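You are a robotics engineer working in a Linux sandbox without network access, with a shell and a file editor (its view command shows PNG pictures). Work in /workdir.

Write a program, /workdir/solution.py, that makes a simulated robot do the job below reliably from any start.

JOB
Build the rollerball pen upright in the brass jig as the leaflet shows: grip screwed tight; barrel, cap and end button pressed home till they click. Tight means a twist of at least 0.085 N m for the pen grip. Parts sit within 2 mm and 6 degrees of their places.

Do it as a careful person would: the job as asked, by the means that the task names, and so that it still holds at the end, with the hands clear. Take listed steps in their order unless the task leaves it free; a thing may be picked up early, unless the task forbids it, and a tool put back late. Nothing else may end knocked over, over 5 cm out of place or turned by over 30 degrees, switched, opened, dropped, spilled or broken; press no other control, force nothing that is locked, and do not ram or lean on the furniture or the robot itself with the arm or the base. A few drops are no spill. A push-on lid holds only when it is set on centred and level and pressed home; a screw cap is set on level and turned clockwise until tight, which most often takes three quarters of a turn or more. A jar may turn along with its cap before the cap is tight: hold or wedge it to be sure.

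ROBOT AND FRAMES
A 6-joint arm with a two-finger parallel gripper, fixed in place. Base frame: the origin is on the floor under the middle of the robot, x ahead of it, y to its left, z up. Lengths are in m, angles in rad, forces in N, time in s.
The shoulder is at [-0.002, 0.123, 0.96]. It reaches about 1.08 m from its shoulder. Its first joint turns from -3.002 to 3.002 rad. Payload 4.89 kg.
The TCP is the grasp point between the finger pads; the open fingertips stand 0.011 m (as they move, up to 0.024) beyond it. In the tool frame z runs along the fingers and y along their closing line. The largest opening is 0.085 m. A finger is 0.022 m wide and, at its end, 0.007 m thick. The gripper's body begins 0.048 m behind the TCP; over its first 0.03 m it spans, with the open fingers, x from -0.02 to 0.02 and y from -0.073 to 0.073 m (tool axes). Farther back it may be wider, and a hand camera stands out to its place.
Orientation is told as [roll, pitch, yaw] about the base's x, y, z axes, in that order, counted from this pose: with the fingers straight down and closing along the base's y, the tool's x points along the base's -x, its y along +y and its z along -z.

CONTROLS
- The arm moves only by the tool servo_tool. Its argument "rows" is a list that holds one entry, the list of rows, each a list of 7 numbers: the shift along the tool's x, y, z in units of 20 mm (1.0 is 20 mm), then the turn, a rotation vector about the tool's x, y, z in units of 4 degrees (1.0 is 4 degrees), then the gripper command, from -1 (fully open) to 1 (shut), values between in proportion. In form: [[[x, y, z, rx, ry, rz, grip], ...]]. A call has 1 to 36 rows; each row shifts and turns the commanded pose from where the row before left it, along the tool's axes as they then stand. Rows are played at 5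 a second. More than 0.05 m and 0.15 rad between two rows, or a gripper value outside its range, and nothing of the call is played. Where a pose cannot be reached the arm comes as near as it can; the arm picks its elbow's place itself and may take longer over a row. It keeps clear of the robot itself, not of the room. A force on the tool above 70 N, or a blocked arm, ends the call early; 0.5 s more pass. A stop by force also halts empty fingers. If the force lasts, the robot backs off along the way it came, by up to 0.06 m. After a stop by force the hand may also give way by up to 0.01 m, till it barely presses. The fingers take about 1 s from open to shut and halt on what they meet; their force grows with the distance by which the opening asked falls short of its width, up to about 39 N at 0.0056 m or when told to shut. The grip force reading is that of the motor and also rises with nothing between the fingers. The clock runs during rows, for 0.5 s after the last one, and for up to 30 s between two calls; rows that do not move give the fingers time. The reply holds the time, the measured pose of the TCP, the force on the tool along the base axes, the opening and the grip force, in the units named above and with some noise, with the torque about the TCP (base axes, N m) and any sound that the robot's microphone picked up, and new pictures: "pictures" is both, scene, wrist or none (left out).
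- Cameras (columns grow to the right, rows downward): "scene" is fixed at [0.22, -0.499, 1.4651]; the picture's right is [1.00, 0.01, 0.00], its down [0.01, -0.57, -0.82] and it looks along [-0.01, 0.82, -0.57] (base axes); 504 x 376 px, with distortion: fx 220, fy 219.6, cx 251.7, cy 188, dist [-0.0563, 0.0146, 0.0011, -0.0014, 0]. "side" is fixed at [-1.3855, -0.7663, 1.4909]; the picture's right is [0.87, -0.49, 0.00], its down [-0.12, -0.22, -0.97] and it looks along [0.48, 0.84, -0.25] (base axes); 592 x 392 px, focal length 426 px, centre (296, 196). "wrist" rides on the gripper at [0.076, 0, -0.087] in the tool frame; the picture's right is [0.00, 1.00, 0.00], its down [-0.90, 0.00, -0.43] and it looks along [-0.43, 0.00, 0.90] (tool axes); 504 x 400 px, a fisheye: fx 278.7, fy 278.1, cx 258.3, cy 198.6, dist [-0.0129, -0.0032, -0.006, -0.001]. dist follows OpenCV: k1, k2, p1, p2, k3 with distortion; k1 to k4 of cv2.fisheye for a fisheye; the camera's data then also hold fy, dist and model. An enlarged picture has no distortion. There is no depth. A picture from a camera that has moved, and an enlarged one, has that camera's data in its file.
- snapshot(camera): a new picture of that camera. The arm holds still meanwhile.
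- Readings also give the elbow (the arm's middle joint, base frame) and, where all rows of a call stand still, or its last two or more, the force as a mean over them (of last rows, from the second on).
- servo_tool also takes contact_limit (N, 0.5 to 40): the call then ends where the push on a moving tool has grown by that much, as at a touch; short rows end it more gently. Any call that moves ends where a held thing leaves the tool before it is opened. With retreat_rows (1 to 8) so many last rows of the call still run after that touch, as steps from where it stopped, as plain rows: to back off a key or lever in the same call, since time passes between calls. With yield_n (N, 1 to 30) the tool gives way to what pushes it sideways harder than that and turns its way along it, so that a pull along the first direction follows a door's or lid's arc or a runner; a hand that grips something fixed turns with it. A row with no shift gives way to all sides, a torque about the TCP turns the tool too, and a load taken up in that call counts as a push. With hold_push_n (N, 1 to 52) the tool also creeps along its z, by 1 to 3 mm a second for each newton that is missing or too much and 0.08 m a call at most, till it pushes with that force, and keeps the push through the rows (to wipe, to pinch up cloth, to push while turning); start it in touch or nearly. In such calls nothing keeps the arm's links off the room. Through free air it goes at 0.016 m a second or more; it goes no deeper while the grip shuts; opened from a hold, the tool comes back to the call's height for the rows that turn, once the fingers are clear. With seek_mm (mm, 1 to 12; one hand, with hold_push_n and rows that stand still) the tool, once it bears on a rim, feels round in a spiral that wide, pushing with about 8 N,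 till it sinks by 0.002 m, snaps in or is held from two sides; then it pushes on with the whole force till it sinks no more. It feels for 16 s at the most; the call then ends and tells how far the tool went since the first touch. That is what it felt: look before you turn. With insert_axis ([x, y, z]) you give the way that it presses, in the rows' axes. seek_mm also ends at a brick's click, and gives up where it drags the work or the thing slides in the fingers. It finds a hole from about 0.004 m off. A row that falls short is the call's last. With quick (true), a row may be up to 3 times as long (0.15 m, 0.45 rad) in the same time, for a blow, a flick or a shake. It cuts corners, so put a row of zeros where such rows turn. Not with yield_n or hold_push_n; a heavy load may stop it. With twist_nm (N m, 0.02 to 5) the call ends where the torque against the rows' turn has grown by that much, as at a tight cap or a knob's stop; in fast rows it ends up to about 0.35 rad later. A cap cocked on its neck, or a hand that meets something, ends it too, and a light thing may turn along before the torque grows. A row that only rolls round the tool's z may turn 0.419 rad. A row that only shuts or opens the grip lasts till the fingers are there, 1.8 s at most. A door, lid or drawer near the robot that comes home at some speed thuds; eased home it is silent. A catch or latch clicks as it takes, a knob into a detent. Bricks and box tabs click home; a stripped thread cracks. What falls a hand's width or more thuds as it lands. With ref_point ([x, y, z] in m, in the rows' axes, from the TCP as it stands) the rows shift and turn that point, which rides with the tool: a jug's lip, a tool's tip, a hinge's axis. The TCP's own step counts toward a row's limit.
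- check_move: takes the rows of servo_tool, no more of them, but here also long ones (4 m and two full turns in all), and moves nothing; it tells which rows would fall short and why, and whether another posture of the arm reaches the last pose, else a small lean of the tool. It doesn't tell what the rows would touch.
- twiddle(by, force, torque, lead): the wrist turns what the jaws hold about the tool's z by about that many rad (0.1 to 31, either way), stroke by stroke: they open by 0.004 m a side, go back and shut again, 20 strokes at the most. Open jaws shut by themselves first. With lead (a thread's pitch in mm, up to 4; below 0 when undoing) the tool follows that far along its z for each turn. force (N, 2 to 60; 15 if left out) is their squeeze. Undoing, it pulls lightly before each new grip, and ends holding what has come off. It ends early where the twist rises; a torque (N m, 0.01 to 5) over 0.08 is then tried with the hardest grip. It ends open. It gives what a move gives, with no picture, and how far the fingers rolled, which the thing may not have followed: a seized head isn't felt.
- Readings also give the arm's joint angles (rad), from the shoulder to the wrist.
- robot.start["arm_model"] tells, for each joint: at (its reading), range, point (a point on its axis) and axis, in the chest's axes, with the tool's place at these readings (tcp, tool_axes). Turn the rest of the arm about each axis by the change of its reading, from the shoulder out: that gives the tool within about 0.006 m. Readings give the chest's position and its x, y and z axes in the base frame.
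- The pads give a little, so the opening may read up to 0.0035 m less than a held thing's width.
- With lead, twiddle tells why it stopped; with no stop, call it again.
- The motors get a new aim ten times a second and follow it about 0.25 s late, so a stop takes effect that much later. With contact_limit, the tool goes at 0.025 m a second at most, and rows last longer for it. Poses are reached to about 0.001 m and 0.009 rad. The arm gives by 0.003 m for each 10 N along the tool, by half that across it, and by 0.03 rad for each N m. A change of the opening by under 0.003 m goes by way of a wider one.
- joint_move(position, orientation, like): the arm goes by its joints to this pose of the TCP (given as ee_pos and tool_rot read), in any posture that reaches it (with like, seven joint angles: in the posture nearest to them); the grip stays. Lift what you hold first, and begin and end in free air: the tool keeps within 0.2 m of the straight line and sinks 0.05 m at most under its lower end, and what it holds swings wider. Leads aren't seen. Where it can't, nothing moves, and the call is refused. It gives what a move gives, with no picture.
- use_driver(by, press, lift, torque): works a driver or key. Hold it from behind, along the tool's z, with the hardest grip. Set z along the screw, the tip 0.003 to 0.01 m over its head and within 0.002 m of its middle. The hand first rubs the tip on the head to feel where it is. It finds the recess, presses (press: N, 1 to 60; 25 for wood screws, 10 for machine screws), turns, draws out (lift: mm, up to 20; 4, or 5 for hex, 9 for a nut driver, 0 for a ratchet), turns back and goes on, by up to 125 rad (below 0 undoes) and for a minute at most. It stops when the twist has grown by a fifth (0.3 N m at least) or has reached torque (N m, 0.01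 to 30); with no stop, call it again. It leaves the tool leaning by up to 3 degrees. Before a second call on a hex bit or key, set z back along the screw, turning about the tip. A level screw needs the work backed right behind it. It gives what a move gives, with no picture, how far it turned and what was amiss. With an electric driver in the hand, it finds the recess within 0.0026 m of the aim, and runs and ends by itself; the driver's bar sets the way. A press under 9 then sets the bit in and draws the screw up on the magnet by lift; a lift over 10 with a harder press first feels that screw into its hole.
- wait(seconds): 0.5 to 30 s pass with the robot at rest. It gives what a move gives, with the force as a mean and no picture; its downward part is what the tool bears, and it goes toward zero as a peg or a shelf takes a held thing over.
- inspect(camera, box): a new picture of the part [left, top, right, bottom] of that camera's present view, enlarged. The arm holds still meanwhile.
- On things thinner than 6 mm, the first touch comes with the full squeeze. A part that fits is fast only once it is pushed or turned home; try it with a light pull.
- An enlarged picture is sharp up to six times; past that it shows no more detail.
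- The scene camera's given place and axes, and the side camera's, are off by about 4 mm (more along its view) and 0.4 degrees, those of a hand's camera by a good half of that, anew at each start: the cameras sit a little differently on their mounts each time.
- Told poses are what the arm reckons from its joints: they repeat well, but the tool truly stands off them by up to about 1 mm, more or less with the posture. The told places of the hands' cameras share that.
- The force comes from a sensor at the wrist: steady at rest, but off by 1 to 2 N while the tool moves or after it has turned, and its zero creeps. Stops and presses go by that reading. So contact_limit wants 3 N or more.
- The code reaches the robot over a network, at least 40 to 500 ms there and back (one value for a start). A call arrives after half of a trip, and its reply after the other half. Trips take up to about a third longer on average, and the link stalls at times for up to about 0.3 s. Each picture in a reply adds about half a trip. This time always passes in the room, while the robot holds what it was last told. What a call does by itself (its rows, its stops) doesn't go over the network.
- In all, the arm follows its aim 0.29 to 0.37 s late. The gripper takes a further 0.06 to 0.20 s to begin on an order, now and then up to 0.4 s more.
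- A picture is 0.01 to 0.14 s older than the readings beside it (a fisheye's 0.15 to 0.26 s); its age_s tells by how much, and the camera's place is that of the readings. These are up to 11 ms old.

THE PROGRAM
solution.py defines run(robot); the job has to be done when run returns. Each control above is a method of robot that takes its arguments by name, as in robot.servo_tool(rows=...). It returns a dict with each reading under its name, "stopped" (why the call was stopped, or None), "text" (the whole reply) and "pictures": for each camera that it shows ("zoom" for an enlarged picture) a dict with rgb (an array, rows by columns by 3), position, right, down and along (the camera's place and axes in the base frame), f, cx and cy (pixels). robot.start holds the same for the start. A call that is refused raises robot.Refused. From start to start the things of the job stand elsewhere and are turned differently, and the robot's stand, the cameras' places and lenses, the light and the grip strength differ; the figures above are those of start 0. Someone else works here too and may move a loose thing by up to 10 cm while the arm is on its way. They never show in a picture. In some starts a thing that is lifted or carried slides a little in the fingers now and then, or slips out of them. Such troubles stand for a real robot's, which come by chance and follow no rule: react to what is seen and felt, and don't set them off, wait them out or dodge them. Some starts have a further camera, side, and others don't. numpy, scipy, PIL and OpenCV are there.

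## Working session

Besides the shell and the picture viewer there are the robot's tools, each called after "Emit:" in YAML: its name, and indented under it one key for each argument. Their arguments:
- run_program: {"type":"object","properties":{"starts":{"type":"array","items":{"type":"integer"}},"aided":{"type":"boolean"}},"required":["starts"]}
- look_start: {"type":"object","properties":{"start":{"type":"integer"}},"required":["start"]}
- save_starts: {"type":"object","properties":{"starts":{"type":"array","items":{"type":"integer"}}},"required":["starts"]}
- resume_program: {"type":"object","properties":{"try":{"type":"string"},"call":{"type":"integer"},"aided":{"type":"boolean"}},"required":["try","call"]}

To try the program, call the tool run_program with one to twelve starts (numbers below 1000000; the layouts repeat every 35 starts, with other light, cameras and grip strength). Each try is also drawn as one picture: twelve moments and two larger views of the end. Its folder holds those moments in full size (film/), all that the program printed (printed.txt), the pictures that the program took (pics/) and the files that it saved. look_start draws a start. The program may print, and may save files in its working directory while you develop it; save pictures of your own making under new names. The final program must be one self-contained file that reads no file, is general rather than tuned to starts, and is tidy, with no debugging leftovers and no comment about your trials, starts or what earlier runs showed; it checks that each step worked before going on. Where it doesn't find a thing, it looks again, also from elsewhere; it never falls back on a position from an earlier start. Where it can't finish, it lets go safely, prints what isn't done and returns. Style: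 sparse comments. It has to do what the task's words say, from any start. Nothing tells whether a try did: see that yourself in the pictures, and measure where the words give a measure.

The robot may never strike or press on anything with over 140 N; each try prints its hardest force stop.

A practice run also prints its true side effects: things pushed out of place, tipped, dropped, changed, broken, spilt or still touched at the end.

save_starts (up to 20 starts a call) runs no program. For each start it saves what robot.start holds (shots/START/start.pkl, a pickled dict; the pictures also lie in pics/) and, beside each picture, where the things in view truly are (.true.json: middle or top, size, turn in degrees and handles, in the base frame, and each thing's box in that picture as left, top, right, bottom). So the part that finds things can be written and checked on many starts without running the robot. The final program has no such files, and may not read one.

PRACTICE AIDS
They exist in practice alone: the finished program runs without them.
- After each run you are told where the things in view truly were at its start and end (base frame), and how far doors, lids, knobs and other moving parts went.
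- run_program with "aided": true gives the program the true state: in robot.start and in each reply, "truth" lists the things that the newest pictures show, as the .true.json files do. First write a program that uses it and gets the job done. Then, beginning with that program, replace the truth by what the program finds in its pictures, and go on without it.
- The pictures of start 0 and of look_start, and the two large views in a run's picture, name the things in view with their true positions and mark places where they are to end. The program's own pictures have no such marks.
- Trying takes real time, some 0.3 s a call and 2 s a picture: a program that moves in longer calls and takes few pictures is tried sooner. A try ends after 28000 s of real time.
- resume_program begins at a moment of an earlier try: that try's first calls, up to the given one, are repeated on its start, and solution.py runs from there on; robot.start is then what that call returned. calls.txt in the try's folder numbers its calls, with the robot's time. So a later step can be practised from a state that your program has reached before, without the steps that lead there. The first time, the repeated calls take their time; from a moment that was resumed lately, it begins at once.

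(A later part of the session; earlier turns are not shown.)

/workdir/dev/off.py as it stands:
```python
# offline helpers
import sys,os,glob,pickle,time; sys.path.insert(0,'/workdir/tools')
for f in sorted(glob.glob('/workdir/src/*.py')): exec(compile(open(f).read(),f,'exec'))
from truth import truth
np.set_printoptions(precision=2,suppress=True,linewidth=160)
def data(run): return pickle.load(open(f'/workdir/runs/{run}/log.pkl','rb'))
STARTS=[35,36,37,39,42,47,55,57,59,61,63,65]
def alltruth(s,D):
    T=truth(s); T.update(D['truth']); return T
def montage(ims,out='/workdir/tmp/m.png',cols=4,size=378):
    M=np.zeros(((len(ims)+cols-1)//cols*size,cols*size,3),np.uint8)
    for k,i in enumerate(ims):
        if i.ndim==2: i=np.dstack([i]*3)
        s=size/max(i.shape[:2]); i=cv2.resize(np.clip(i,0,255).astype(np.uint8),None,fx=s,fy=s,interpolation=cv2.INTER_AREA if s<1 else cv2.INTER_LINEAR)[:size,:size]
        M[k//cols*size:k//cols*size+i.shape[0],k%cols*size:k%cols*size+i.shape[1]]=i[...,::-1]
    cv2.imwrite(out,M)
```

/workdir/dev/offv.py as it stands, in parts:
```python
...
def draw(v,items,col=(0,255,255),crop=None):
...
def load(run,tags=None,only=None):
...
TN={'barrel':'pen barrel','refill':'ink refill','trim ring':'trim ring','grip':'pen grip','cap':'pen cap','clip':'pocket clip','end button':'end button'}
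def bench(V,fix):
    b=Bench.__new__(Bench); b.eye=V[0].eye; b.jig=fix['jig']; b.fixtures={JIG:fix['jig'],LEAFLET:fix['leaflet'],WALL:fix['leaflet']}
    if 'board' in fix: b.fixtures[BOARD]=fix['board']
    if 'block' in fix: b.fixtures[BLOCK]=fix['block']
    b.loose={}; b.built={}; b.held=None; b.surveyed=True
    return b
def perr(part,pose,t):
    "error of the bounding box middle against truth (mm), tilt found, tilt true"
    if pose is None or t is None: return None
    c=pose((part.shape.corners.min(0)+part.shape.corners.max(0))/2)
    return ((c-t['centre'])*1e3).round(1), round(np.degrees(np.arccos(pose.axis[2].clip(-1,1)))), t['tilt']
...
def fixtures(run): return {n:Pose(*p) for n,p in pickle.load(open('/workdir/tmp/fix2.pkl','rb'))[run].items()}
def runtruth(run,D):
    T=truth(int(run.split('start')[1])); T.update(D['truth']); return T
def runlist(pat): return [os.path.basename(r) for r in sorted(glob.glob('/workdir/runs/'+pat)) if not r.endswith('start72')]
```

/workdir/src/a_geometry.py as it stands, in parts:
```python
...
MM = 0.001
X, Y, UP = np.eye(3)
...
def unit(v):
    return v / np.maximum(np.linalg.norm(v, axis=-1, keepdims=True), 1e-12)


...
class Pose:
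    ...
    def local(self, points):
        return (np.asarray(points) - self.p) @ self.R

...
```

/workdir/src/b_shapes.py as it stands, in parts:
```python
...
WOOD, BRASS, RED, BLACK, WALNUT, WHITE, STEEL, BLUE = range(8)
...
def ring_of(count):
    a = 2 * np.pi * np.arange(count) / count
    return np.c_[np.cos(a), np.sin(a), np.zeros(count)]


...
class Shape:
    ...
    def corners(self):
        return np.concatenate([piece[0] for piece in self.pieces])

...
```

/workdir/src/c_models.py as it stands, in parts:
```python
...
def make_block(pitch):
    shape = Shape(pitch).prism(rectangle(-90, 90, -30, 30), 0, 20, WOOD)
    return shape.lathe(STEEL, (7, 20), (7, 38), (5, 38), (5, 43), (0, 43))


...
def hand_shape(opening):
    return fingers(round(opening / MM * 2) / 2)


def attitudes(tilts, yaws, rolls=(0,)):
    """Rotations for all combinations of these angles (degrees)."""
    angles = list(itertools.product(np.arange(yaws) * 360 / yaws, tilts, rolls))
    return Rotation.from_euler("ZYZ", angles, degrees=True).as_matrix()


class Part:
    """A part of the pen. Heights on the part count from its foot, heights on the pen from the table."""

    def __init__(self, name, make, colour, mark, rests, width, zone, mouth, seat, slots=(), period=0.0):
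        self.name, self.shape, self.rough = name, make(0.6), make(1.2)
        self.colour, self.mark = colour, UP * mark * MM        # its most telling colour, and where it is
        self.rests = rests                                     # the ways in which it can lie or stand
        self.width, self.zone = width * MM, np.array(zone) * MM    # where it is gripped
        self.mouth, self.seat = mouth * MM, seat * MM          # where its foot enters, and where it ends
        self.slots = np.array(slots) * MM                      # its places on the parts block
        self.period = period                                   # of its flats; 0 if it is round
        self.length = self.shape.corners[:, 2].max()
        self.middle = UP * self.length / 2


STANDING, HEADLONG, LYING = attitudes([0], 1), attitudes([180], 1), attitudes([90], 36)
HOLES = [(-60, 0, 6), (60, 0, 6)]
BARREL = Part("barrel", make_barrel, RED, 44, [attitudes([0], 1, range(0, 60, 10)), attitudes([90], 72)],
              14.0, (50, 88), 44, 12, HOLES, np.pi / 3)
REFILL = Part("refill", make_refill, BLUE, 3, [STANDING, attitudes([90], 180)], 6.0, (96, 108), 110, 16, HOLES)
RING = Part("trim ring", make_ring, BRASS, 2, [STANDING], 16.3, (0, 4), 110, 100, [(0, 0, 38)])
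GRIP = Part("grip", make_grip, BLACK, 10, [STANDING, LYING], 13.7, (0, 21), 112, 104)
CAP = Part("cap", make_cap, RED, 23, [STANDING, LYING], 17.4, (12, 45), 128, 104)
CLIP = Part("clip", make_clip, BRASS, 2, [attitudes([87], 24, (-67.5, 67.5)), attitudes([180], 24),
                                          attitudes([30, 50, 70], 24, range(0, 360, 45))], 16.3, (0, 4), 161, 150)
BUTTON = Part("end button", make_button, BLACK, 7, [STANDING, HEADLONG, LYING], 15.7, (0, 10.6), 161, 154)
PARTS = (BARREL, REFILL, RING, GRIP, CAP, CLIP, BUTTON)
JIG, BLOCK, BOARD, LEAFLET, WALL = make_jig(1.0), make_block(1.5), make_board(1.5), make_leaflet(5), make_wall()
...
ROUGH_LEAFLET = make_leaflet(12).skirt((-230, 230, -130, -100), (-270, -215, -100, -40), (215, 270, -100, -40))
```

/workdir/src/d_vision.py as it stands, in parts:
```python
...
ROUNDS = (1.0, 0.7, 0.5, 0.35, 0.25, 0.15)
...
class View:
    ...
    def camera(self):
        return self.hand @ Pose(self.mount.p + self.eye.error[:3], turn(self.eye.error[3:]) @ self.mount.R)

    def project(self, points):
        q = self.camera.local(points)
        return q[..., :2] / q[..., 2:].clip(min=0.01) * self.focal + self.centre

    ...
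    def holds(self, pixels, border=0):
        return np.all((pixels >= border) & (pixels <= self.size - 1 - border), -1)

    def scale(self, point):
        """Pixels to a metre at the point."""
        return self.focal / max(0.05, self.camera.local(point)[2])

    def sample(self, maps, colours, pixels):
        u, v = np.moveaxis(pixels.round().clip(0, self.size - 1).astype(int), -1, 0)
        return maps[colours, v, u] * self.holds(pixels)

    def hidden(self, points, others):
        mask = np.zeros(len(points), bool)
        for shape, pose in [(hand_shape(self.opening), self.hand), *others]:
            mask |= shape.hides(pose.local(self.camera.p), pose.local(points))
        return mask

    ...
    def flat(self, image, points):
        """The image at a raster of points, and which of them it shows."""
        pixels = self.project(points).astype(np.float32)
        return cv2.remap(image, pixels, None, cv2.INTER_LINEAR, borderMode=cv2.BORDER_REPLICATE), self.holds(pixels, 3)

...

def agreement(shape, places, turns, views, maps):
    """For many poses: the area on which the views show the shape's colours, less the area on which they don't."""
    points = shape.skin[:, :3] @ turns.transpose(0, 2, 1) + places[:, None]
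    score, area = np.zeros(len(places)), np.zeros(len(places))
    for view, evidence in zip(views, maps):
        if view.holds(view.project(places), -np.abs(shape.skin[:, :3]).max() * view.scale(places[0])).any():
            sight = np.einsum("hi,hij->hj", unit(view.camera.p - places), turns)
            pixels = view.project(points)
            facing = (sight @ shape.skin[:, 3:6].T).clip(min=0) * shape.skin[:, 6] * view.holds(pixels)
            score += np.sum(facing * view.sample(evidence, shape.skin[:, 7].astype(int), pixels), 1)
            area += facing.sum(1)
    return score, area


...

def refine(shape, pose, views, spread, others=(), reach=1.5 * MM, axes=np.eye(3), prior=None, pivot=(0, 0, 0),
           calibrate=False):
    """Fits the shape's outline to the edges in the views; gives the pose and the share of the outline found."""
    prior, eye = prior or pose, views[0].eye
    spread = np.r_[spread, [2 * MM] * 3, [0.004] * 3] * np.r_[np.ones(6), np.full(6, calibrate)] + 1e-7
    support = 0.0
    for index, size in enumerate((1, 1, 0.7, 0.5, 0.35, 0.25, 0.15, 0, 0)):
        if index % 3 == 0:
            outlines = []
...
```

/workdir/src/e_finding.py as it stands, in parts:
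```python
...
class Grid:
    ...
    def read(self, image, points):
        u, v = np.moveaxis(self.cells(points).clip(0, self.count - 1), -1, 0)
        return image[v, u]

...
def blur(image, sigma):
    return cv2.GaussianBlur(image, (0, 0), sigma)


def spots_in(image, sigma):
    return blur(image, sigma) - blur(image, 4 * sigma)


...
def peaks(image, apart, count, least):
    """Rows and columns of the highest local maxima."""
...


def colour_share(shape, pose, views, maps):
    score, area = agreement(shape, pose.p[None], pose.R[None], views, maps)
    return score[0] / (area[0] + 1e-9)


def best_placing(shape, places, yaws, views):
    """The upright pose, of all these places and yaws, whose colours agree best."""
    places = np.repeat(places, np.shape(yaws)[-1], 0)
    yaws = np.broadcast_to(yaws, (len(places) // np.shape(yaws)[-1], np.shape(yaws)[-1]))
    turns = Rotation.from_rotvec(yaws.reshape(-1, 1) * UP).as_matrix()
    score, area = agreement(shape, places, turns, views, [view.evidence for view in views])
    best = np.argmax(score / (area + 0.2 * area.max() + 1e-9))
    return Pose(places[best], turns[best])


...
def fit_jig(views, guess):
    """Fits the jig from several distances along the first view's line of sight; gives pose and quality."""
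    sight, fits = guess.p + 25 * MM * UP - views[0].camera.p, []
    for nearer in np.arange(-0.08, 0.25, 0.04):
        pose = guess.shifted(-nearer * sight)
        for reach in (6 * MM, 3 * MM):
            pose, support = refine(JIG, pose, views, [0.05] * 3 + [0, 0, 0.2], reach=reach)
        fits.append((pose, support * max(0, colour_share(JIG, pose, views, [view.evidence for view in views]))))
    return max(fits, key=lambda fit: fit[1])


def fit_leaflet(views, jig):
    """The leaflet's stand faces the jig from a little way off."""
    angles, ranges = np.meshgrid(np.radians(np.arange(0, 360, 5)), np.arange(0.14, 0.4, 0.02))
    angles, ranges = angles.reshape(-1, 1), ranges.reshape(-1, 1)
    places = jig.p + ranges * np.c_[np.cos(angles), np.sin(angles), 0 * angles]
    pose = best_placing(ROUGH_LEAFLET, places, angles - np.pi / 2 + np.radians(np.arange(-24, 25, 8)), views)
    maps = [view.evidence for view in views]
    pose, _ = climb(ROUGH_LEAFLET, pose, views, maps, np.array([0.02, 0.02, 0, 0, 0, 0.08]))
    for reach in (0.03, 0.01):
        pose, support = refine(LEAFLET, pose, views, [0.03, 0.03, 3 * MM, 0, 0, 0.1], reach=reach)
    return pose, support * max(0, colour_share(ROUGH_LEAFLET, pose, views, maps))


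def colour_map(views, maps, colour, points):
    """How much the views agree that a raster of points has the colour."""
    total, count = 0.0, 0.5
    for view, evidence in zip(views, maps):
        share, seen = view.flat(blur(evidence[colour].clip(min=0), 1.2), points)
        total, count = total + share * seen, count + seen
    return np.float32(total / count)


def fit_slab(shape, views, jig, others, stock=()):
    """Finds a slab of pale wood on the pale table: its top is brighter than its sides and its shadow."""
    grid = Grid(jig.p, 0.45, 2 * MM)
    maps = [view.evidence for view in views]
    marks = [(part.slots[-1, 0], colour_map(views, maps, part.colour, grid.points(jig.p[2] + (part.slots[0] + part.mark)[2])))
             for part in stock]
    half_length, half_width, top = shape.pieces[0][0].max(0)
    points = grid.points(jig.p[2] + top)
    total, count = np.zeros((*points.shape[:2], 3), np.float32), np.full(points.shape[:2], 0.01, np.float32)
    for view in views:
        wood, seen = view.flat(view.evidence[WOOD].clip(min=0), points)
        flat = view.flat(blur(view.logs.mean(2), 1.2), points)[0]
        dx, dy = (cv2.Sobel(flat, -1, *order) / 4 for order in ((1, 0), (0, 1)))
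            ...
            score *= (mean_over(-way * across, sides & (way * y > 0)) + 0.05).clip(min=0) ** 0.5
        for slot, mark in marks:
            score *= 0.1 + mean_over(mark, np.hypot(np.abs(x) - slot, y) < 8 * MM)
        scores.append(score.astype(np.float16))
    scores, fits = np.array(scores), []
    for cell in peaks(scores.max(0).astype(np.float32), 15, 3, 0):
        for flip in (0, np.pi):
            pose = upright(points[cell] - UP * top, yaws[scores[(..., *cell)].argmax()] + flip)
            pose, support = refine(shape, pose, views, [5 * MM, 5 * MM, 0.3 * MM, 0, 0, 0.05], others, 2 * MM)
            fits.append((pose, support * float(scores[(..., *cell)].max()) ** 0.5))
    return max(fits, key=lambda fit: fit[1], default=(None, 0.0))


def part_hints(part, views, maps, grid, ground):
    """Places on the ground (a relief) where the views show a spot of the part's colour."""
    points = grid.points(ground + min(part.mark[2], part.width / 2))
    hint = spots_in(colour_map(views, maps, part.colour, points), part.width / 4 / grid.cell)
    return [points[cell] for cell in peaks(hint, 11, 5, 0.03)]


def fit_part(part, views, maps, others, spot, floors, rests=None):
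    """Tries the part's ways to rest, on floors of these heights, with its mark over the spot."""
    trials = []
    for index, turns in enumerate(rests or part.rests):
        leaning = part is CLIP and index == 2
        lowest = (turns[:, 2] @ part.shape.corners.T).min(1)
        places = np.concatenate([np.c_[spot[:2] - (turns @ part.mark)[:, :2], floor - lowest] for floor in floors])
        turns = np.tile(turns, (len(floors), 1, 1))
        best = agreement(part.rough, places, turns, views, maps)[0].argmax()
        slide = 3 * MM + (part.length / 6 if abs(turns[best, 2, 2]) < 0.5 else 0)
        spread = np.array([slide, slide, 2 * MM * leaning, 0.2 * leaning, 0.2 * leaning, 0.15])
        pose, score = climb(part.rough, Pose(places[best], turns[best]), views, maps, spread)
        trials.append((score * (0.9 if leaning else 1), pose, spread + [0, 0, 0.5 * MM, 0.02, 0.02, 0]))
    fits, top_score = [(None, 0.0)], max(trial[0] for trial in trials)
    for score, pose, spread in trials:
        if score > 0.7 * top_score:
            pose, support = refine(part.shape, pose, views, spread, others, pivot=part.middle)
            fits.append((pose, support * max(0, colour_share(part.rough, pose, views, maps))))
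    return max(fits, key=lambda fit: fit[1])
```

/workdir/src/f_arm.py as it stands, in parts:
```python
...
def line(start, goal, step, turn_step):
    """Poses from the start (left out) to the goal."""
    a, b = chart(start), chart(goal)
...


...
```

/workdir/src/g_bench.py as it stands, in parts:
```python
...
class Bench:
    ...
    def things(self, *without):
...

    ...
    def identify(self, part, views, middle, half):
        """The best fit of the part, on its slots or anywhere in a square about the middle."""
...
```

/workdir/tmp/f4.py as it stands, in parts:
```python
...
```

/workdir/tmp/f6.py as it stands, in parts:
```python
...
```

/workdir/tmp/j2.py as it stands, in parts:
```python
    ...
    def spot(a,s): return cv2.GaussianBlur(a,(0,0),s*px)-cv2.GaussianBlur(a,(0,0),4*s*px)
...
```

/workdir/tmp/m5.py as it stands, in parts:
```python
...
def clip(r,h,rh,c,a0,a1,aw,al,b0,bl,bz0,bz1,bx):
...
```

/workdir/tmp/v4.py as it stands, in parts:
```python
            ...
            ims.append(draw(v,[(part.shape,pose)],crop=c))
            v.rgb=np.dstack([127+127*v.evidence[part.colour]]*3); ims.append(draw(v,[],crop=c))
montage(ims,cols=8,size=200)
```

View /workdir/tmp/m.png

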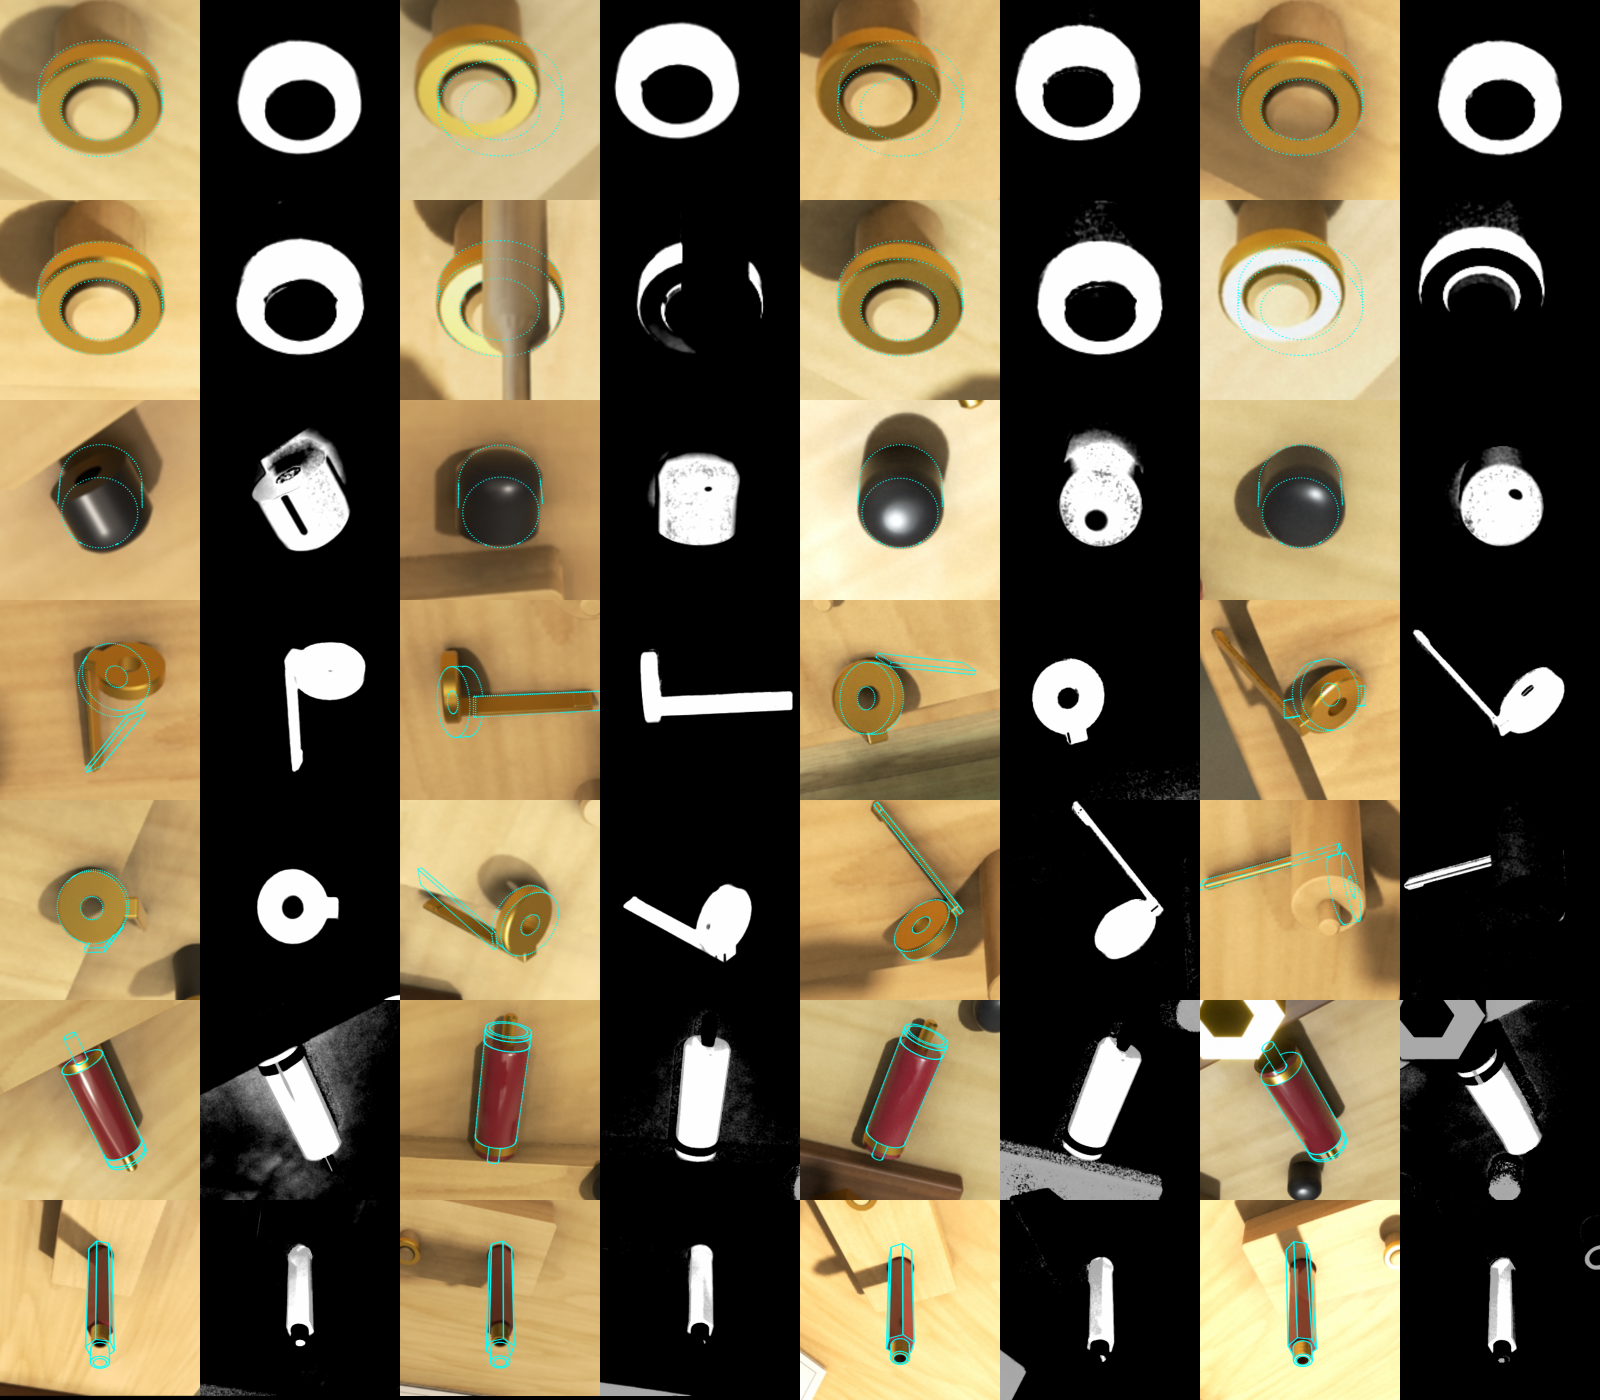

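```bash
cd /workdir && python3 - <<'E'
s=open('src/d_vision.py').read()
i=s.index('def agreement('); j=s.index('def refine(')
s=s[:i]+'''def agreement(shape, places, turns, views, maps, shown=itertools.repeat(1)):
    """For many poses: the area on which the views show the shape's colours, less the area on which they don't."""
    points = shape.skin[:, :3] @ turns.transpose(0, 2, 1) + places[:, None]
    score, area = np.zeros(len(places)), np.zeros(len(places))
    for view, evidence, mask in zip(views, maps, shown):
        if view.holds(view.project(places), -np.abs(shape.skin[:, :3]).max() * view.scale(places[0])).any():
            sight = np.einsum("hi,hij->hj", unit(view.camera.p - places), turns)
            pixels = view.project(points)
            facing = (sight @ shape.skin[:, 3:6].T).clip(min=0) * (shape.skin[:, 6] * mask) * view.holds(pixels)
            score += np.sum(facing * view.sample(evidence, shape.skin[:, 7].astype(int), pixels), 1)
            area += facing.sum(1)
    return score, area


def in_sight(shape, pose, views, others):
    """For each view: which points of the skin are not covered."""
    points = pose(shape.skin[:, :3] + 0.6 * MM * shape.skin[:, 3:6])
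    return [~view.hidden(points, [(shape, pose), *others]) for view in views]


def colour_share(shape, pose, views, maps, others=()):
    score, area = agreement(shape, pose.p[None], pose.R[None], views, maps, in_sight(shape, pose, views, others))
    return max(0, score[0] / (area[0] + 1e-9))


def climb(shape, pose, views, maps, spread, others=(), axes=np.eye(3), count=120):
    """Improves the colour agreement by random steps within the spread (3 shifts, 3 turns, along the axes)."""
    chance = np.random.default_rng(0)
    middle = shape.skin[:, :3].mean(0)
    for index, size in enumerate(ROUNDS):
        if index % 3 == 0:
            shown = in_sight(shape, pose, views, others)
        steps = chance.normal(size=(count, 6)) * spread * size * (chance.random((count, 6)) < 0.6)
        steps[0] = 0
        turns = Rotation.from_rotvec(steps[:, 3:] @ axes.T).as_matrix() @ pose.R
        places = pose(middle) + steps[:, :3] @ axes.T - turns @ middle
        score = agreement(shape, places, turns, views, maps, shown)[0]
        pose = Pose(places[score.argmax()], turns[score.argmax()])
    return pose, score.max()


'''+s[j:]
s=s.replace('''        for shape, pose in [(hand_shape(self.opening), self.hand), *others]:
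            mask |= shape''','''        for shape, pose in [(hand_shape(self.opening), self.hand), *others]:
            mask |= shape''')
open('src/d_vision.py','w').write(s)
s=open('src/e_finding.py').read()
i=s.index('def colour_share('); j=s.index('def best_placing(')
s=s[:i]+s[j:]
s=s.replace('max(0, colour_share(JIG, pose, views, [view.evidence for view in views]))','colour_share(JIG, pose, views, [view.evidence for view in views])')
s=s.replace('max(0, colour_share(ROUGH_LEAFLET, pose, views, maps))','colour_share(ROUGH_LEAFLET, pose, views, maps)')
i=s.index('def part_hints(')
s=s[:i]+'''def part_hints(part, views, maps, grid, ground):
    """Places on the ground (a relief) where the views show a spot of the part's colours."""
    points = grid.points(ground + min(np.ptp(part.shape.corners, axis=0)) / 2)
    hint = spots_in(colour_map(views, maps, part.colours, points), part.width / 4 / grid.cell)
    return [points[cell] for cell in peaks(hint, 11, 6, max(0.03, 0.3 * hint.max()))]


def distinct(scores, turns, count):
    """The indices of the best attitudes that are unlike each other."""
    left, chosen = np.argsort(-scores), []
    while len(left) and len(chosen) < count:
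        chosen.append(left[0])
        left = left[np.sum(turns[left] * turns[left[0]], (1, 2)) < 2.5]
    return chosen


def fit_part(part, views, maps, others, spot, floors, rests=None):
    """Tries the part's ways to rest, on floors of these heights, with its mark over the spot."""
    views, maps = zip(*[(view, m) for view, m in zip(views, maps) if view.holds(view.project(spot), -20)] or [(views[0], maps[0])])
    trials = []
    for turns, floor in itertools.product(rests or part.rests, floors):
        leaning = turns is LEANING
        lowest = (turns[:, 2] @ part.shape.corners.T).min(1)
        places = np.c_[spot[:2] - (turns @ part.mark)[:, :2], floor - lowest]
        shifts = np.r_[[0 * X], 4 * MM * ring_of(6)]
        scores = np.array([agreement(part.rough, places + shift, turns, views, maps)[0] for shift in shifts])
        for best in distinct(scores.max(0), turns, 6 if leaning else 4):
            slide = 3 * MM + (part.length / 6 if abs(turns[best, 2, 2]) < 0.5 else 0)
            spread = np.array([slide, slide, 2 * MM * leaning, 0.2 * leaning, 0.2 * leaning, 0.15])
            pose = Pose(places[best] + shifts[scores[:, best].argmax()], turns[best])
            pose, score = climb(part.rough, pose, views, maps, spread, others)
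            trials.append((score * (0.9 if leaning else 1), pose, spread + [0, 0, 0.5 * MM, 0.02, 0.02, 0]))
    trials.sort(key=lambda trial: -trial[0])
    fits = [(None, 0.0)]
    for score, pose, spread in trials[:6]:
        if score > 0.7 * trials[0][0]:
            pose, support = refine(part.shape, pose, views, spread, others, pivot=part.middle)
            fits.append((pose, support * colour_share(part.rough, pose, views, maps, others)))
    return max(fits, key=lambda fit: fit[1])
'''
s=s.replace('''def colour_map(views, maps, colour, points):
    """How much the views agree that a raster of points has the colour."""
    total, count = 0.0, 0.5
    for view, evidence in zip(views, maps):
        share, seen = view.flat(blur(evidence[colour].clip(min=0), 1.2), points)''','''def colour_map(views, maps, colours, points):
    """How much the views agree that a raster of points has one of the colours."""
    total, count = 0.0, 1.0
    for view, evidence in zip(views, maps):
        share, seen = view.flat(blur(evidence[colours].max(0).clip(min=0), 1.2), points)''')
s=s.replace('part.colour,','part.colours,')
open('src/e_finding.py','w').write(s)
s=open('src/c_models.py').read()
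s=s.replace('make, colour, mark,','make, colours, mark,').replace('self.colour, self.mark = colour, UP * mark * MM        # its most telling colour, and where it is','self.colours, self.mark = colours, UP * mark * MM      # its most telling colours, and where they are')
for a,b in (('make_barrel, RED','make_barrel, [RED]'),('make_refill, BLUE','make_refill, [BLUE]'),('make_ring, BRASS','make_ring, [BRASS]'),('make_grip, BLACK, 10','make_grip, [BLACK, BRASS], 13'),('make_cap, RED','make_cap, [RED]'),('make_button, BLACK','make_button, [BLACK]')): s=s.replace(a,b)
s=s.replace('''CLIP = Part("clip", make_clip, BRASS, 2, [attitudes([87], 24, (-67.5, 67.5)), attitudes([180], 24),
                                          attitudes([30, 50, 70], 24, range(0, 360, 45))], 16.3, (0, 4), 161, 150)''','''CLIP = Part("clip", make_clip, [BRASS], 2, [attitudes([87], 24, (-67.5, 67.5)), attitudes([180], 24), LEANING],
            16.3, (0, 4), 161, 150)''')
s=s.replace('HOLES = [','LEANING = attitudes([30, 50, 70], 24, range(0, 360, 45))\nHOLES = [')
open('src/c_models.py','w').write(s)
E
sed -i 's/part.colour\]/part.colours[0]]/' tmp/v4.py
export OMP_NUM_THREADS=1 OPENBLAS_NUM_THREADS=1; time python3 tmp/f6.py
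```

```text
025_start106 | 0.46 ok | 0.73 ok | 0.41 ok | 0.33 ok | 0.26 ok | 0.27 ok | 0.49 ok
025_start108 | 0.25 ok | 0.45 ok | 0.49 ok | 0.40 ok | 0.37 ok | 0.20 ok | 0.54 ok
025_start107 | 0.33 ok | 0.14 trim ring (array([-3. ,  1.6,  3.7]), 1, 0) | 0.59 ok | 0.33 ok | 0.39 ok | 0.28 ok | 0.48 ok
025_start112 | 0.46 ok | 0.70 ok | 0.63 ok | 0.41 ok | 0.37 ok | 0.31 ok | 0.71 ok
025_start117 | 0.49 ok | 0.44 ok | 0.57 ok | 0.36 ok | 0.39 ok | 0.48 ok | 0.65 ok
025_start125 | 0.17 ok | 0.13 ok | 0.49 ok | 0.38 ok | 0.38 ok | 0.25 ok | 0.63 ok
025_start119 | 0.49 ok | 0.10 ok | 0.44 ok | 0.33 ok | 0.38 ok | 0.19 ok | 0.59 ok
025_start127 | 0.33 ok | 0.23 ok | 0.59 ok | 0.36 ok | 0.34 ok | 0.27 ok | 0.70 ok
025_start129 | 0.22 ok | 0.20 ok | 0.57 ok | 0.47 ok | 0.40 ok | 0.33 ok | 0.62 ok
025_start135 | 0.29 ok | 0.18 trim ring (array([-3.5, -0.5,  3.3]), 2, 0) | 0.54 ok | 0.44 ok | 0.48 ok | 0.28 ok | 0.53 ok
025_start131 | 0.38 ok | 0.62 ok | 0.71 ok | 0.42 ok | 0.38 ok | 0.27 ok | 0.49 ok
025_start137 | 0.35 ok | 0.14 trim ring (array([-3.4, -1.1,  2.4]), 0, 0) | 0.65 ok | 0.36 ok | 0.42 ok | 0.14 ok | 0.42 ok
real	0m29.821s
user	0m54.912s
sys	0m0.476s
```

```bash
cd /workdir && cat > tmp/d1.py <<'E'
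exec(open('dev/off.py').read()); exec(open('dev/offv.py').read())
for s in (107,135,137,125,127,129,106):
    run=runlist(f'025*{s}')[0]; V,D=load(run,['close']); T=runtruth(run,D); b=bench(V,fixtures(run))
    print(s,'cal',V[0].eye.error*1e3,'jig z',b.jig.p[2]*1e3)
    for part in (RING,):
        vs=[v for v in V if v.part==part.name]; c=np.array(T[TN[part.name]]['centre']); maps=[v.evidence for v in vs]
        p0=Pose(c-UP*.002)
        p,sc=climb(part.rough,p0,vs,maps,np.array([.003,.003,.003,0,0,0])); p2,q=refine(part.shape,p,vs,[.003,.003,.003,.01,.01,0],pivot=part.middle)
        print('   free',(p.p-p0.p)*1e3,(p2.p-p0.p)*1e3,round(q,2),round(colour_share(part.rough,p2,vs,maps),2), 'slot',(b.fixtures[BLOCK](part.slots[0])-p0.p)*1e3)
E
python3 tmp/d1.py
```

```text
107 cal [ 0.21 -0.44  1.04  1.35 -9.96  4.02] jig z 899.718886148135
   free [0.1  0.79 1.09] [0.04 0.77 0.01] 0.74 0.98 slot [0.55 1.15 5.38]
135 cal [ 0.26  0.26  0.41  0.54 -2.99  3.16] jig z 899.4415073282673
   free [-0.72  1.04  0.88] [-0.7   1.12 -0.58] 0.79 0.97 slot [-0.13  1.41  5.  ]
137 cal [ 4.11  0.05 -1.03  0.53 -5.76 -0.09] jig z 899.8043110468321
   free [ 0.23 -0.21 -2.54] [-0.87 -0.46 -0.46] 0.6 0.28 slot [0.13 0.37 2.93]
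125 cal [-1.4  -0.24  3.19  2.39 -3.74 -0.8 ] jig z 899.4159198982329
   free [-0.63  0.29 -0.15] [-0.66  0.17 -1.2 ] 0.78 0.97 slot [-0.62  0.5   4.79]
127 cal [ 1.83  0.22 -0.54  4.01 -8.04  1.4 ] jig z 899.4897873927636
   free [ 0.27 -0.66  0.83] [ 0.34 -0.54 -0.42] 0.78 0.98 slot [ 1.12 -0.28  3.84]
129 cal [-3.11  0.22  3.39 -1.9  -2.38  0.1 ] jig z 899.2797678400138
   free [-1.05  2.99  0.47] [-1.2   2.97 -0.48] 0.79 0.98 slot [-1.19  4.05  4.06]
106 cal [ 3.06 -2.83 -3.59 -3.33 -3.   -1.45] jig z 898.5298564989042
   free [ 1.36 -0.11 -1.48] [ 1.31  0.04 -1.47] 0.73 0.99 slot [ 3.16  0.55 -0.58]
```

```bash
cd /workdir && cat > tmp/d2.py <<'E'
exec(open('dev/off.py').read()); exec(open('dev/offv.py').read())
F=pickle.load(open('tmp/fix2.pkl','rb'))
print('block z',np.array([f['block'][0][2]-f['jig'][0][2] for f in F.values()])*1e3)
print('board z',np.array([f['board'][0][2]-f['jig'][0][2] for f in F.values()])*1e3)
ims=[]
for s in (107,135):
    run=runlist(f'025*{s}')[0]; V,D=load(run,['close']); f=fixtures(run)
    for v in V:
        if v.part in('barrel','refill'): ims.append(draw(v,[(BLOCK,f['block'])]))
montage(ims,cols=4,size=400)
E
python3 tmp/d2.py
```

```text
block z [ 4.73  1.8   4.47  4.    3.91 -0.61  1.16  0.89  5.66  1.07  2.79  3.03  1.97  5.37  4.35  4.78  3.52  5.56  3.12]
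board z [ 0.93 -1.84 -0.34 -0.03  0.35  0.43  0.86 -0.31  0.02  0.21  0.66  0.14 -0.03 -0.08 -0.24 -0.53 -0.5   0.15  0.23]
```

View /workdir/tmp/m.png

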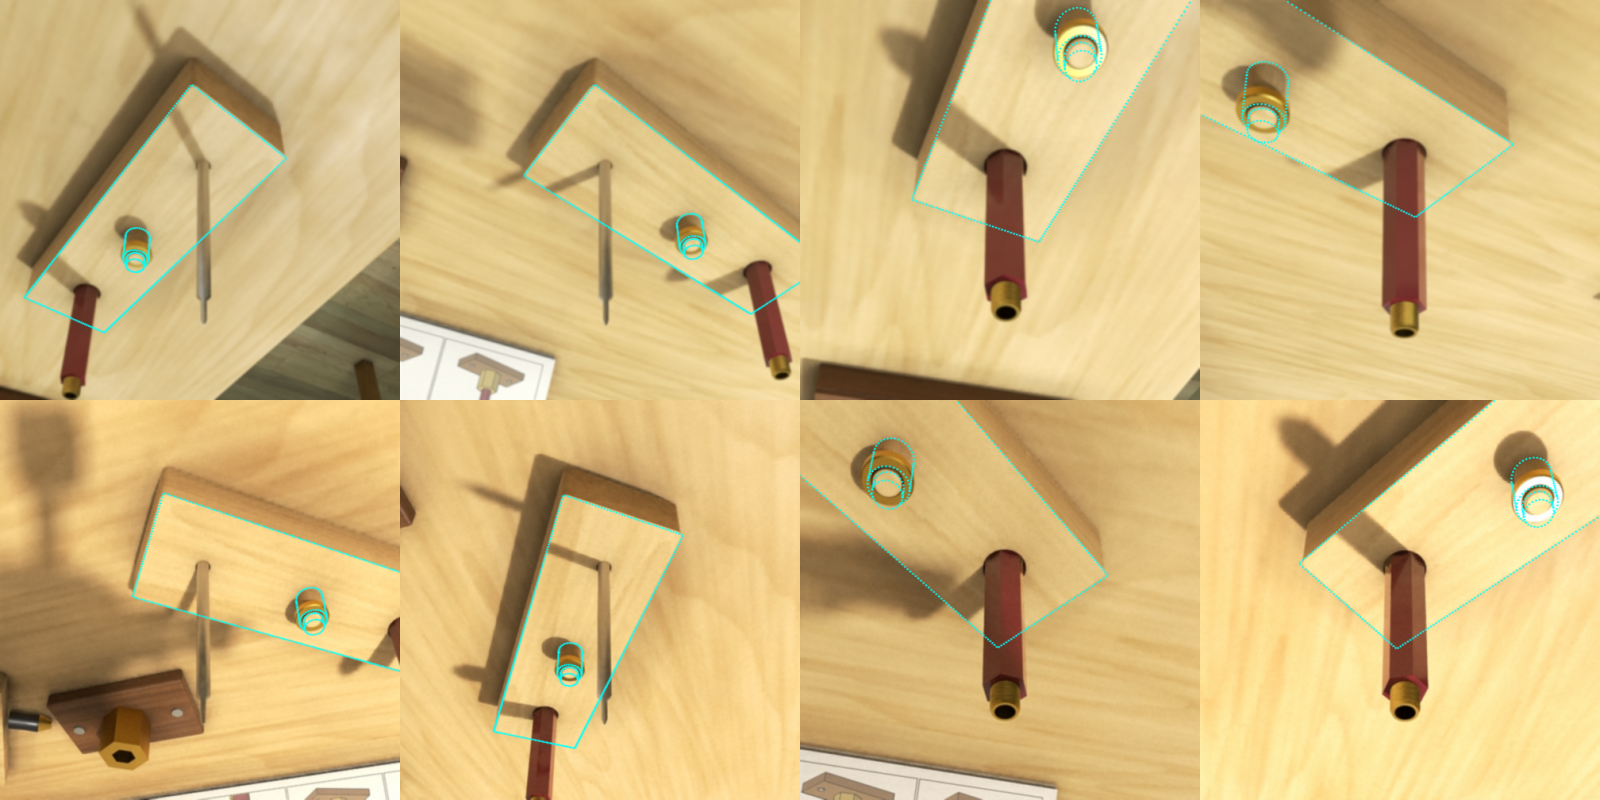

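```bash
cd /workdir && sed -i 's/rectangle(-90, 90, -30, 30), 0, 20, WOOD)/rectangle(-90, 90, -30, 30), 0, 26, WOOD)/; s/(7, 20), (7, 38), (5, 38), (5, 43), (0, 43)/(7, 26), (7, 38), (5, 38), (5, 43.5), (0, 44)/' src/c_models.py && sed -i 's/\[5 \* MM, 5 \* MM, 0.3 \* MM, 0, 0, 0.05\]/[5 * MM, 5 * MM, 0, 0, 0, 0.05]/' src/e_finding.py && export OMP_NUM_THREADS=1 OPENBLAS_NUM_THREADS=1 && python3 tmp/f4.py | cut -d' ' -f1,8- | sed 's/.*board/board/' | awk '{print}' | paste - - && python3 tmp/f6.py
cat > tmp/f5.py <<'E'
exec(open('dev/off.py').read()); exec(open('dev/offv.py').read())
def job(run):
    V,D=load(run,['scan']); T=runtruth(run,D); b=bench(V,fixtures(run)); txt=run; t0=time.time()
    for part in (BARREL,RING,REFILL,CAP,GRIP,BUTTON,CLIP):
        pose,q=b.identify(part,V,b.jig.p,.4)
        if pose: b.loose[part]=pose
        e=perr(part,pose,T[TN[part.name]]); txt+=' | %.2f'%q+(' ok' if e and np.abs(e[0]).max()<4.5 and abs(e[1]-e[2])<10 else f' {part.name} {e}')
    print(txt,'t %.0f'%(time.time()-t0),flush=True)
Pool(2).map(job,runlist('02[45]*'))
E
python3 tmp/f5.py
```

```text
board 0.28 [-1.3 -1.9] -0.4 block 0.04 [-0.3 -1.8] 179.7	90 0.41 [0.1 1.6] 0.1 block 0.07 [1.1 0.9] -179.8
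board 0.48 [ 0.9 -1.8] 0.1 block 0.12 [ 0.3 -1.4] 179.9	board 0.24 [ 0.7 -2.2] 0.1 block 0.08 [-0.6 -0.1] -0.5
board 0.47 [-0.1 -0. ] -0.5 block 0.10 [0.1 0.6] -0.3	board 0.40 [ 0.6 -0.9] -0.4 block 0.12 [1.4 0.1] -179.5
board 0.33 [-0.9 -0.3] 0.3 block 0.02 [-0.9 -0.2] -0.0	board 0.42 [-0.4  1. ] -0.0 block 0.14 [-0.9  0.1] 179.6
board 0.28 [ 2. -0.] -0.4 block 0.01 [1.7 1.1] 0.1	board 0.49 [0.6 1. ] 0.0 block 0.17 [-0.5  0.8] -0.3
board 0.38 [0.4 1.1] -0.6 block 0.14 [0.4 1. ] 0.5	board 0.41 [-0.1 -1.7] -0.2 block 0.09 [ 0.3 -1.3] 0.5
board 0.32 [-0.6  1. ] -0.3 block 0.04 [0.  1.2] 179.9	board 0.35 [-0.5  2.9] 0.5 block 0.12 [-1.5  3.8] -179.9
board 0.45 [-0.3  0.2] 0.4 block 0.13 [-0.8  0.4] 0.4	board 0.40 [-0.4 -1.8] -0.4 block 0.06 [-0.1 -1.4] 179.8
board 0.49 [ 1.  -1.1] 0.0 block 0.13 [ 1.  -0.7] 179.8	board 0.37 [-0.5  0.9] -0.3 block 0.10 [-0.3  1.4] -0.3
board 0.48 [-0.4 -0.9] -0.1 block 0.07 [-0.5  0. ] 179.8	
025_start106 | 0.52 ok | 0.73 ok | 0.48 ok | 0.33 ok | 0.26 ok | 0.27 ok | 0.49 ok
025_start108 | 0.37 ok | 0.43 ok | 0.52 ok | 0.40 ok | 0.37 ok | 0.20 ok | 0.54 ok
025_start112 | 0.48 ok | 0.71 ok | 0.72 ok | 0.41 ok | 0.37 ok | 0.31 ok | 0.71 ok
025_start107 | 0.53 ok | 0.74 ok | 0.73 ok | 0.33 ok | 0.39 ok | 0.29 ok | 0.48 ok
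025_start125 | 0.33 ok | 0.76 ok | 0.61 ok | 0.38 ok | 0.38 ok | 0.25 ok | 0.63 ok
025_start117 | 0.52 ok | 0.42 ok | 0.64 ok | 0.36 ok | 0.39 ok | 0.48 ok | 0.65 ok
025_start127 | 0.46 ok | 0.77 ok | 0.68 ok | 0.36 ok | 0.34 ok | 0.27 ok | 0.70 ok
025_start119 | 0.51 ok | 0.09 ok | 0.46 ok | 0.33 ok | 0.38 ok | 0.19 ok | 0.60 ok
025_start129 | 0.48 ok | 0.77 trim ring (array([-1.2,  3. , -0.5]), 1, 0) | 0.67 ok | 0.47 ok | 0.40 ok | 0.29 ok | 0.62 ok
025_start135 | 0.52 ok | 0.76 ok | 0.65 ok | 0.44 ok | 0.48 ok | 0.27 ok | 0.53 ok
025_start131 | 0.40 ok | 0.63 ok | 0.80 ok | 0.42 ok | 0.38 ok | 0.27 ok | 0.49 ok
025_start137 | 0.46 ok | 0.17 ok | 0.74 ok | 0.36 ok | 0.42 ok | 0.14 ok | 0.43 ok
024_start90 | 0.27 ok | 0.26 ok | 0.51 ok | 0.21 ok | 0.24 grip (array([-345.6,   30.8,   -8.9]), 89, 0) | 0.44 end button (array([-152.3, -133.8,   -0.8]), 90, 90) | 0.22 ok t 16
024_start100 | 0.37 ok | 0.34 ok | 0.60 ok | 0.32 ok | 0.39 ok | 0.39 ok | 0.33 ok t 28
024_start92 | 0.29 ok | 0.21 ok | 0.79 ok | 0.29 ok | 0.23 grip (array([-298.2,   48.6,   -8.5]), 90, 0) | 0.47 end button (array([ 0.4, -1.7, -2.3]), 178, 0) | 0.46 ok t 18
024_start70 | 0.23 ok | 0.07 trim ring (array([ 179.1, -290.5,  -23.1]), 1, 0) | 0.45 ok | 0.20 ok | 0.05 ok | 0.53 end button (array([ 1. , -0.3, -4.7]), 1, 0) | 0.03 clip (array([-306.6,  154. ,  -23.1]), 79, 90) t 17
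024_start96 | 0.33 ok | 0.37 ok | 0.82 ok | 0.33 ok | 0.32 grip (array([-382.2, -248.3,   -8.2]), 84, 0) | 0.48 end button (array([ 0.1,  0.7, -2.1]), 180, 0) | 0.32 ok t 18
024_start82 | 0.23 ok | 0.25 ok | 0.67 ok | 0.25 ok | 0.13 grip (array([-247.1, -421. ,   -9.3]), 90, 0) | 0.61 ok | 0.26 ok t 17
024_start98 | 0.29 ok | 0.46 ok | 0.61 ok | 0.23 ok | 0.14 grip (array([-320.7, -233.9,  -12.3]), 1, 0) | 0.34 ok | 0.25 ok t 22
025_start108 | 0.30 ok | 0.10 trim ring (array([222.5, 218.4, -38.9]), 0, 0) | 0.44 ok | 0.32 ok | 0.15 ok | 0.49 ok | 0.35 ok t 16
025_start112 | 0.27 ok | 0.42 ok | 0.63 ok | 0.32 ok | 0.20 ok | 0.34 ok | 0.37 ok t 16
025_start106 | 0.29 ok | 0.27 trim ring (array([-309.6, -352.8,  -20.1]), 1, 0) | 0.35 ok | 0.28 ok | 0.23 grip (array([-327.8, -216.9,   -9.6]), 89, 0) | 0.29 end button (array([-388.1,  -67. ,   -0.5]), 90, 0) | 0.01 clip (array([  8.4, 317.1,  -7.9]), 83, 36) t 19
025_start117 | 0.31 ok | 0.35 ok | 0.61 ok | 0.28 ok | 0.16 ok | 0.75 ok | 0.32 ok t 14
025_start107 | 0.30 ok | 0.43 ok | 0.72 ok | 0.24 ok | 0.28 grip (array([ -5.3, -68. ,  -8.2]), 87, 0) | 0.09 end button (array([ -60.1, -197.4,  -17.3]), 90, 0) | 0.39 ok t 17
025_start119 | 0.29 ok | 0.01 ok | 0.49 ok | 0.31 ok | 0.14 ok | 0.47 ok | 0.62 ok t 16
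025_start129 | 0.29 ok | 0.25 ok | 0.62 ok | 0.44 ok | 0.18 ok | 0.35 ok | 0.27 ok t 17
025_start125 | 0.33 ok | 0.26 ok | 0.56 ok | 0.25 ok | 0.21 ok | 0.29 ok | 0.24 ok t 13
025_start131 | 0.20 barrel (array([-300.5, -399.7,  -48.9]), 90, 0) | 0.17 trim ring (array([233.9, 226. , -38.9]), 0, 0) | 0.70 ok | 0.03 cap (array([169.1, 285.8,  -2.2]), 87, 90) | 0.46 grip (array([-398.4,  349. ,   -0.8]), 0, 0) | 0.39 end button (array([-142. , -119.9,   -0.9]), 1, 0) | 0.20 ok t 33
025_start127 | 0.18 ok | 0.29 ok | 0.65 ok | 0.28 ok | 0.23 grip (array([-291.5,   43.3,   -8.7]), 90, 0) | 0.33 ok | 0.44 ok t 25
025_start137 | 0.22 ok | 0.08 trim ring (array([-113.1, -310.3,  -19.4]), 0, 0) | 0.75 ok | 0.45 ok | 0.61 grip (array([-485.1, -225.8,   -8.4]), 90, 0) | 0.34 end button (array([-145.5, -428.8,    0.8]), 90, 0) | 0.01 clip (array([-199.3,  251.3,  -22.4]), 70, 90) t 18
025_start135 | 0.38 ok | 0.17 ok | 0.68 ok | 0.32 ok | 0.42 ok | 0.41 end button (array([-0.2,  1.2, -3.4]), 179, 0) | 0.34 ok t 29
```

```bash
cd /workdir && cat > tmp/c1.py <<'E'
exec(open('dev/off.py').read()); exec(open('dev/offv.py').read())
P=pickle.load(open('tmp/parts.pkl','rb')); rng=np.random.default_rng(0)
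def feat(v,u):
    u=u[v.holds(u,2)].round().astype(int); l=v.logs[u[:,1],u[:,0]]
    return np.c_[l[:,0]-np.log(220),l[:,0]-l[:,1],l[:,1]-l[:,2],v.rgb[u[:,1],u[:,0]].max(1)]
def job(run):
    V,D=load(run,['close']); b=bench(V,fixtures(run)); S={}
    for p in PARTS: b.loose[p]=Pose(*P[run][p.name][:2])
    for v in V:
        part=[p for p in PARTS if p.name==v.part][0]; pose=b.loose[part]; sk=part.shape.skin
        m=in_sight(part.shape,pose,[v],b.things(part))[0]; f=(unit(v.camera.p-pose.p)@pose.R)@sk[:,3:6].T
        w=m*f.clip(min=0)*sk[:,6]*(f>.3)
        if w.sum()==0: continue
        i=rng.choice(len(sk),400,p=w/w.sum())
        for c in set(sk[i,7].astype(int)):
            S.setdefault((part.name,c),[]).append(feat(v,v.project(pose(sk[i][sk[i,7]==c,:3]))))
        mask=np.zeros(v.size[::-1],np.uint8); wal=mask.copy()
        for sh,po in b.things():
            for co,_,c in sh.pieces:
                if v.camera.local(po(co))[:,2].min()<.02: continue
                h=cv2.convexHull(v.project(po(co)).round().astype(np.int32))
                if c in (RED,BRASS,BLACK,WHITE) or sh is REFILL.shape: cv2.fillConvexPoly(mask,h,1)
                if c==WALNUT: cv2.fillConvexPoly(wal,h,1)
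        mask=cv2.dilate(mask,np.ones((15,15))); near=np.zeros_like(mask); cv2.circle(near,tuple(v.project(pose(part.middle)).astype(int)),int(.03*v.scale(pose.p)),1,-1)
        for name,mm in (('wood',(mask==0)&(near>0)&(cv2.dilate(wal,np.ones((9,9)))==0)),('walnut',(mask==0)&(cv2.erode(wal,np.ones((9,9)))>0))):
            u=np.argwhere(mm)[:,::-1]
            if len(u)>500: S.setdefault((name,0),[]).append(feat(v,u[rng.choice(len(u),400)].astype(float)))
    return S
S={}
for s in Pool(2).map(job,runlist('025*')):
    for k,v in s.items(): S.setdefault(k,[]).extend(v)
S={k:np.concatenate(v) for k,v in S.items()}; pickle.dump(S,open('tmp/cols.pkl','wb'))
E
cat > tmp/c2.py <<'E'
exec(open('dev/off.py').read())
S=pickle.load(open('tmp/cols.pkl','rb'))
G={'wood':S['wood',0],'walnut':S['walnut',0],'brass':np.concatenate([S[k] for k in S if k[1]==BRASS]),'red':np.concatenate([S[k] for k in S if k[1]==RED]),'black':np.concatenate([S[k] for k in S if k[1]==BLACK]),}
ims=[]
for fx,fy,rx,ry,lab in ((lambda f:f[:,1],lambda f:f[:,2],(-.2,1.2),(-.2,1.6),'a/b'),(lambda f:f[:,1]+f[:,2],lambda f:f[:,0],(-.2,2.0),(-2.4,.6),'a+b/L'),(lambda f:f[:,1]-f[:,2],lambda f:f[:,0],(-1.2,1.0),(-2.4,.6),'a-b/L')):
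    for n,f in G.items():
        H=np.histogram2d(fy(f),fx(f),100,[ry,rx])[0][::-1]; H=np.log1p(H/H.sum()*3e4); im=cv2.applyColorMap((H/H.max()*255).astype(np.uint8),cv2.COLORMAP_INFERNO)[...,::-1]
        im=np.ascontiguousarray(cv2.resize(im,(320,320),interpolation=cv2.INTER_NEAREST))
        for x in np.arange(-3,3,.2):
            u=int((x-rx[0])/(rx[1]-rx[0])*320); cv2.line(im,(u,0),(u,320),(0,90,90) if abs(x)>.01 else (0,220,220),1); cv2.putText(im,'%.1f'%x,(u,316),0,.3,(255,255,255))
            w=320-int((x-ry[0])/(ry[1]-ry[0])*320); cv2.line(im,(0,w),(320,w),(0,90,90) if abs(x)>.01 else (0,220,220),1); cv2.putText(im,'%.1f'%x,(0,w),0,.3,(255,255,255))
        cv2.putText(im,n+' '+lab,(150,14),0,.5,(255,255,255)); ims.append(im)
montage(ims,cols=5,size=320)
E
export OMP_NUM_THREADS=1 OPENBLAS_NUM_THREADS=1; python3 tmp/c1.py && python3 tmp/c2.py
```

```text
(no output)
```

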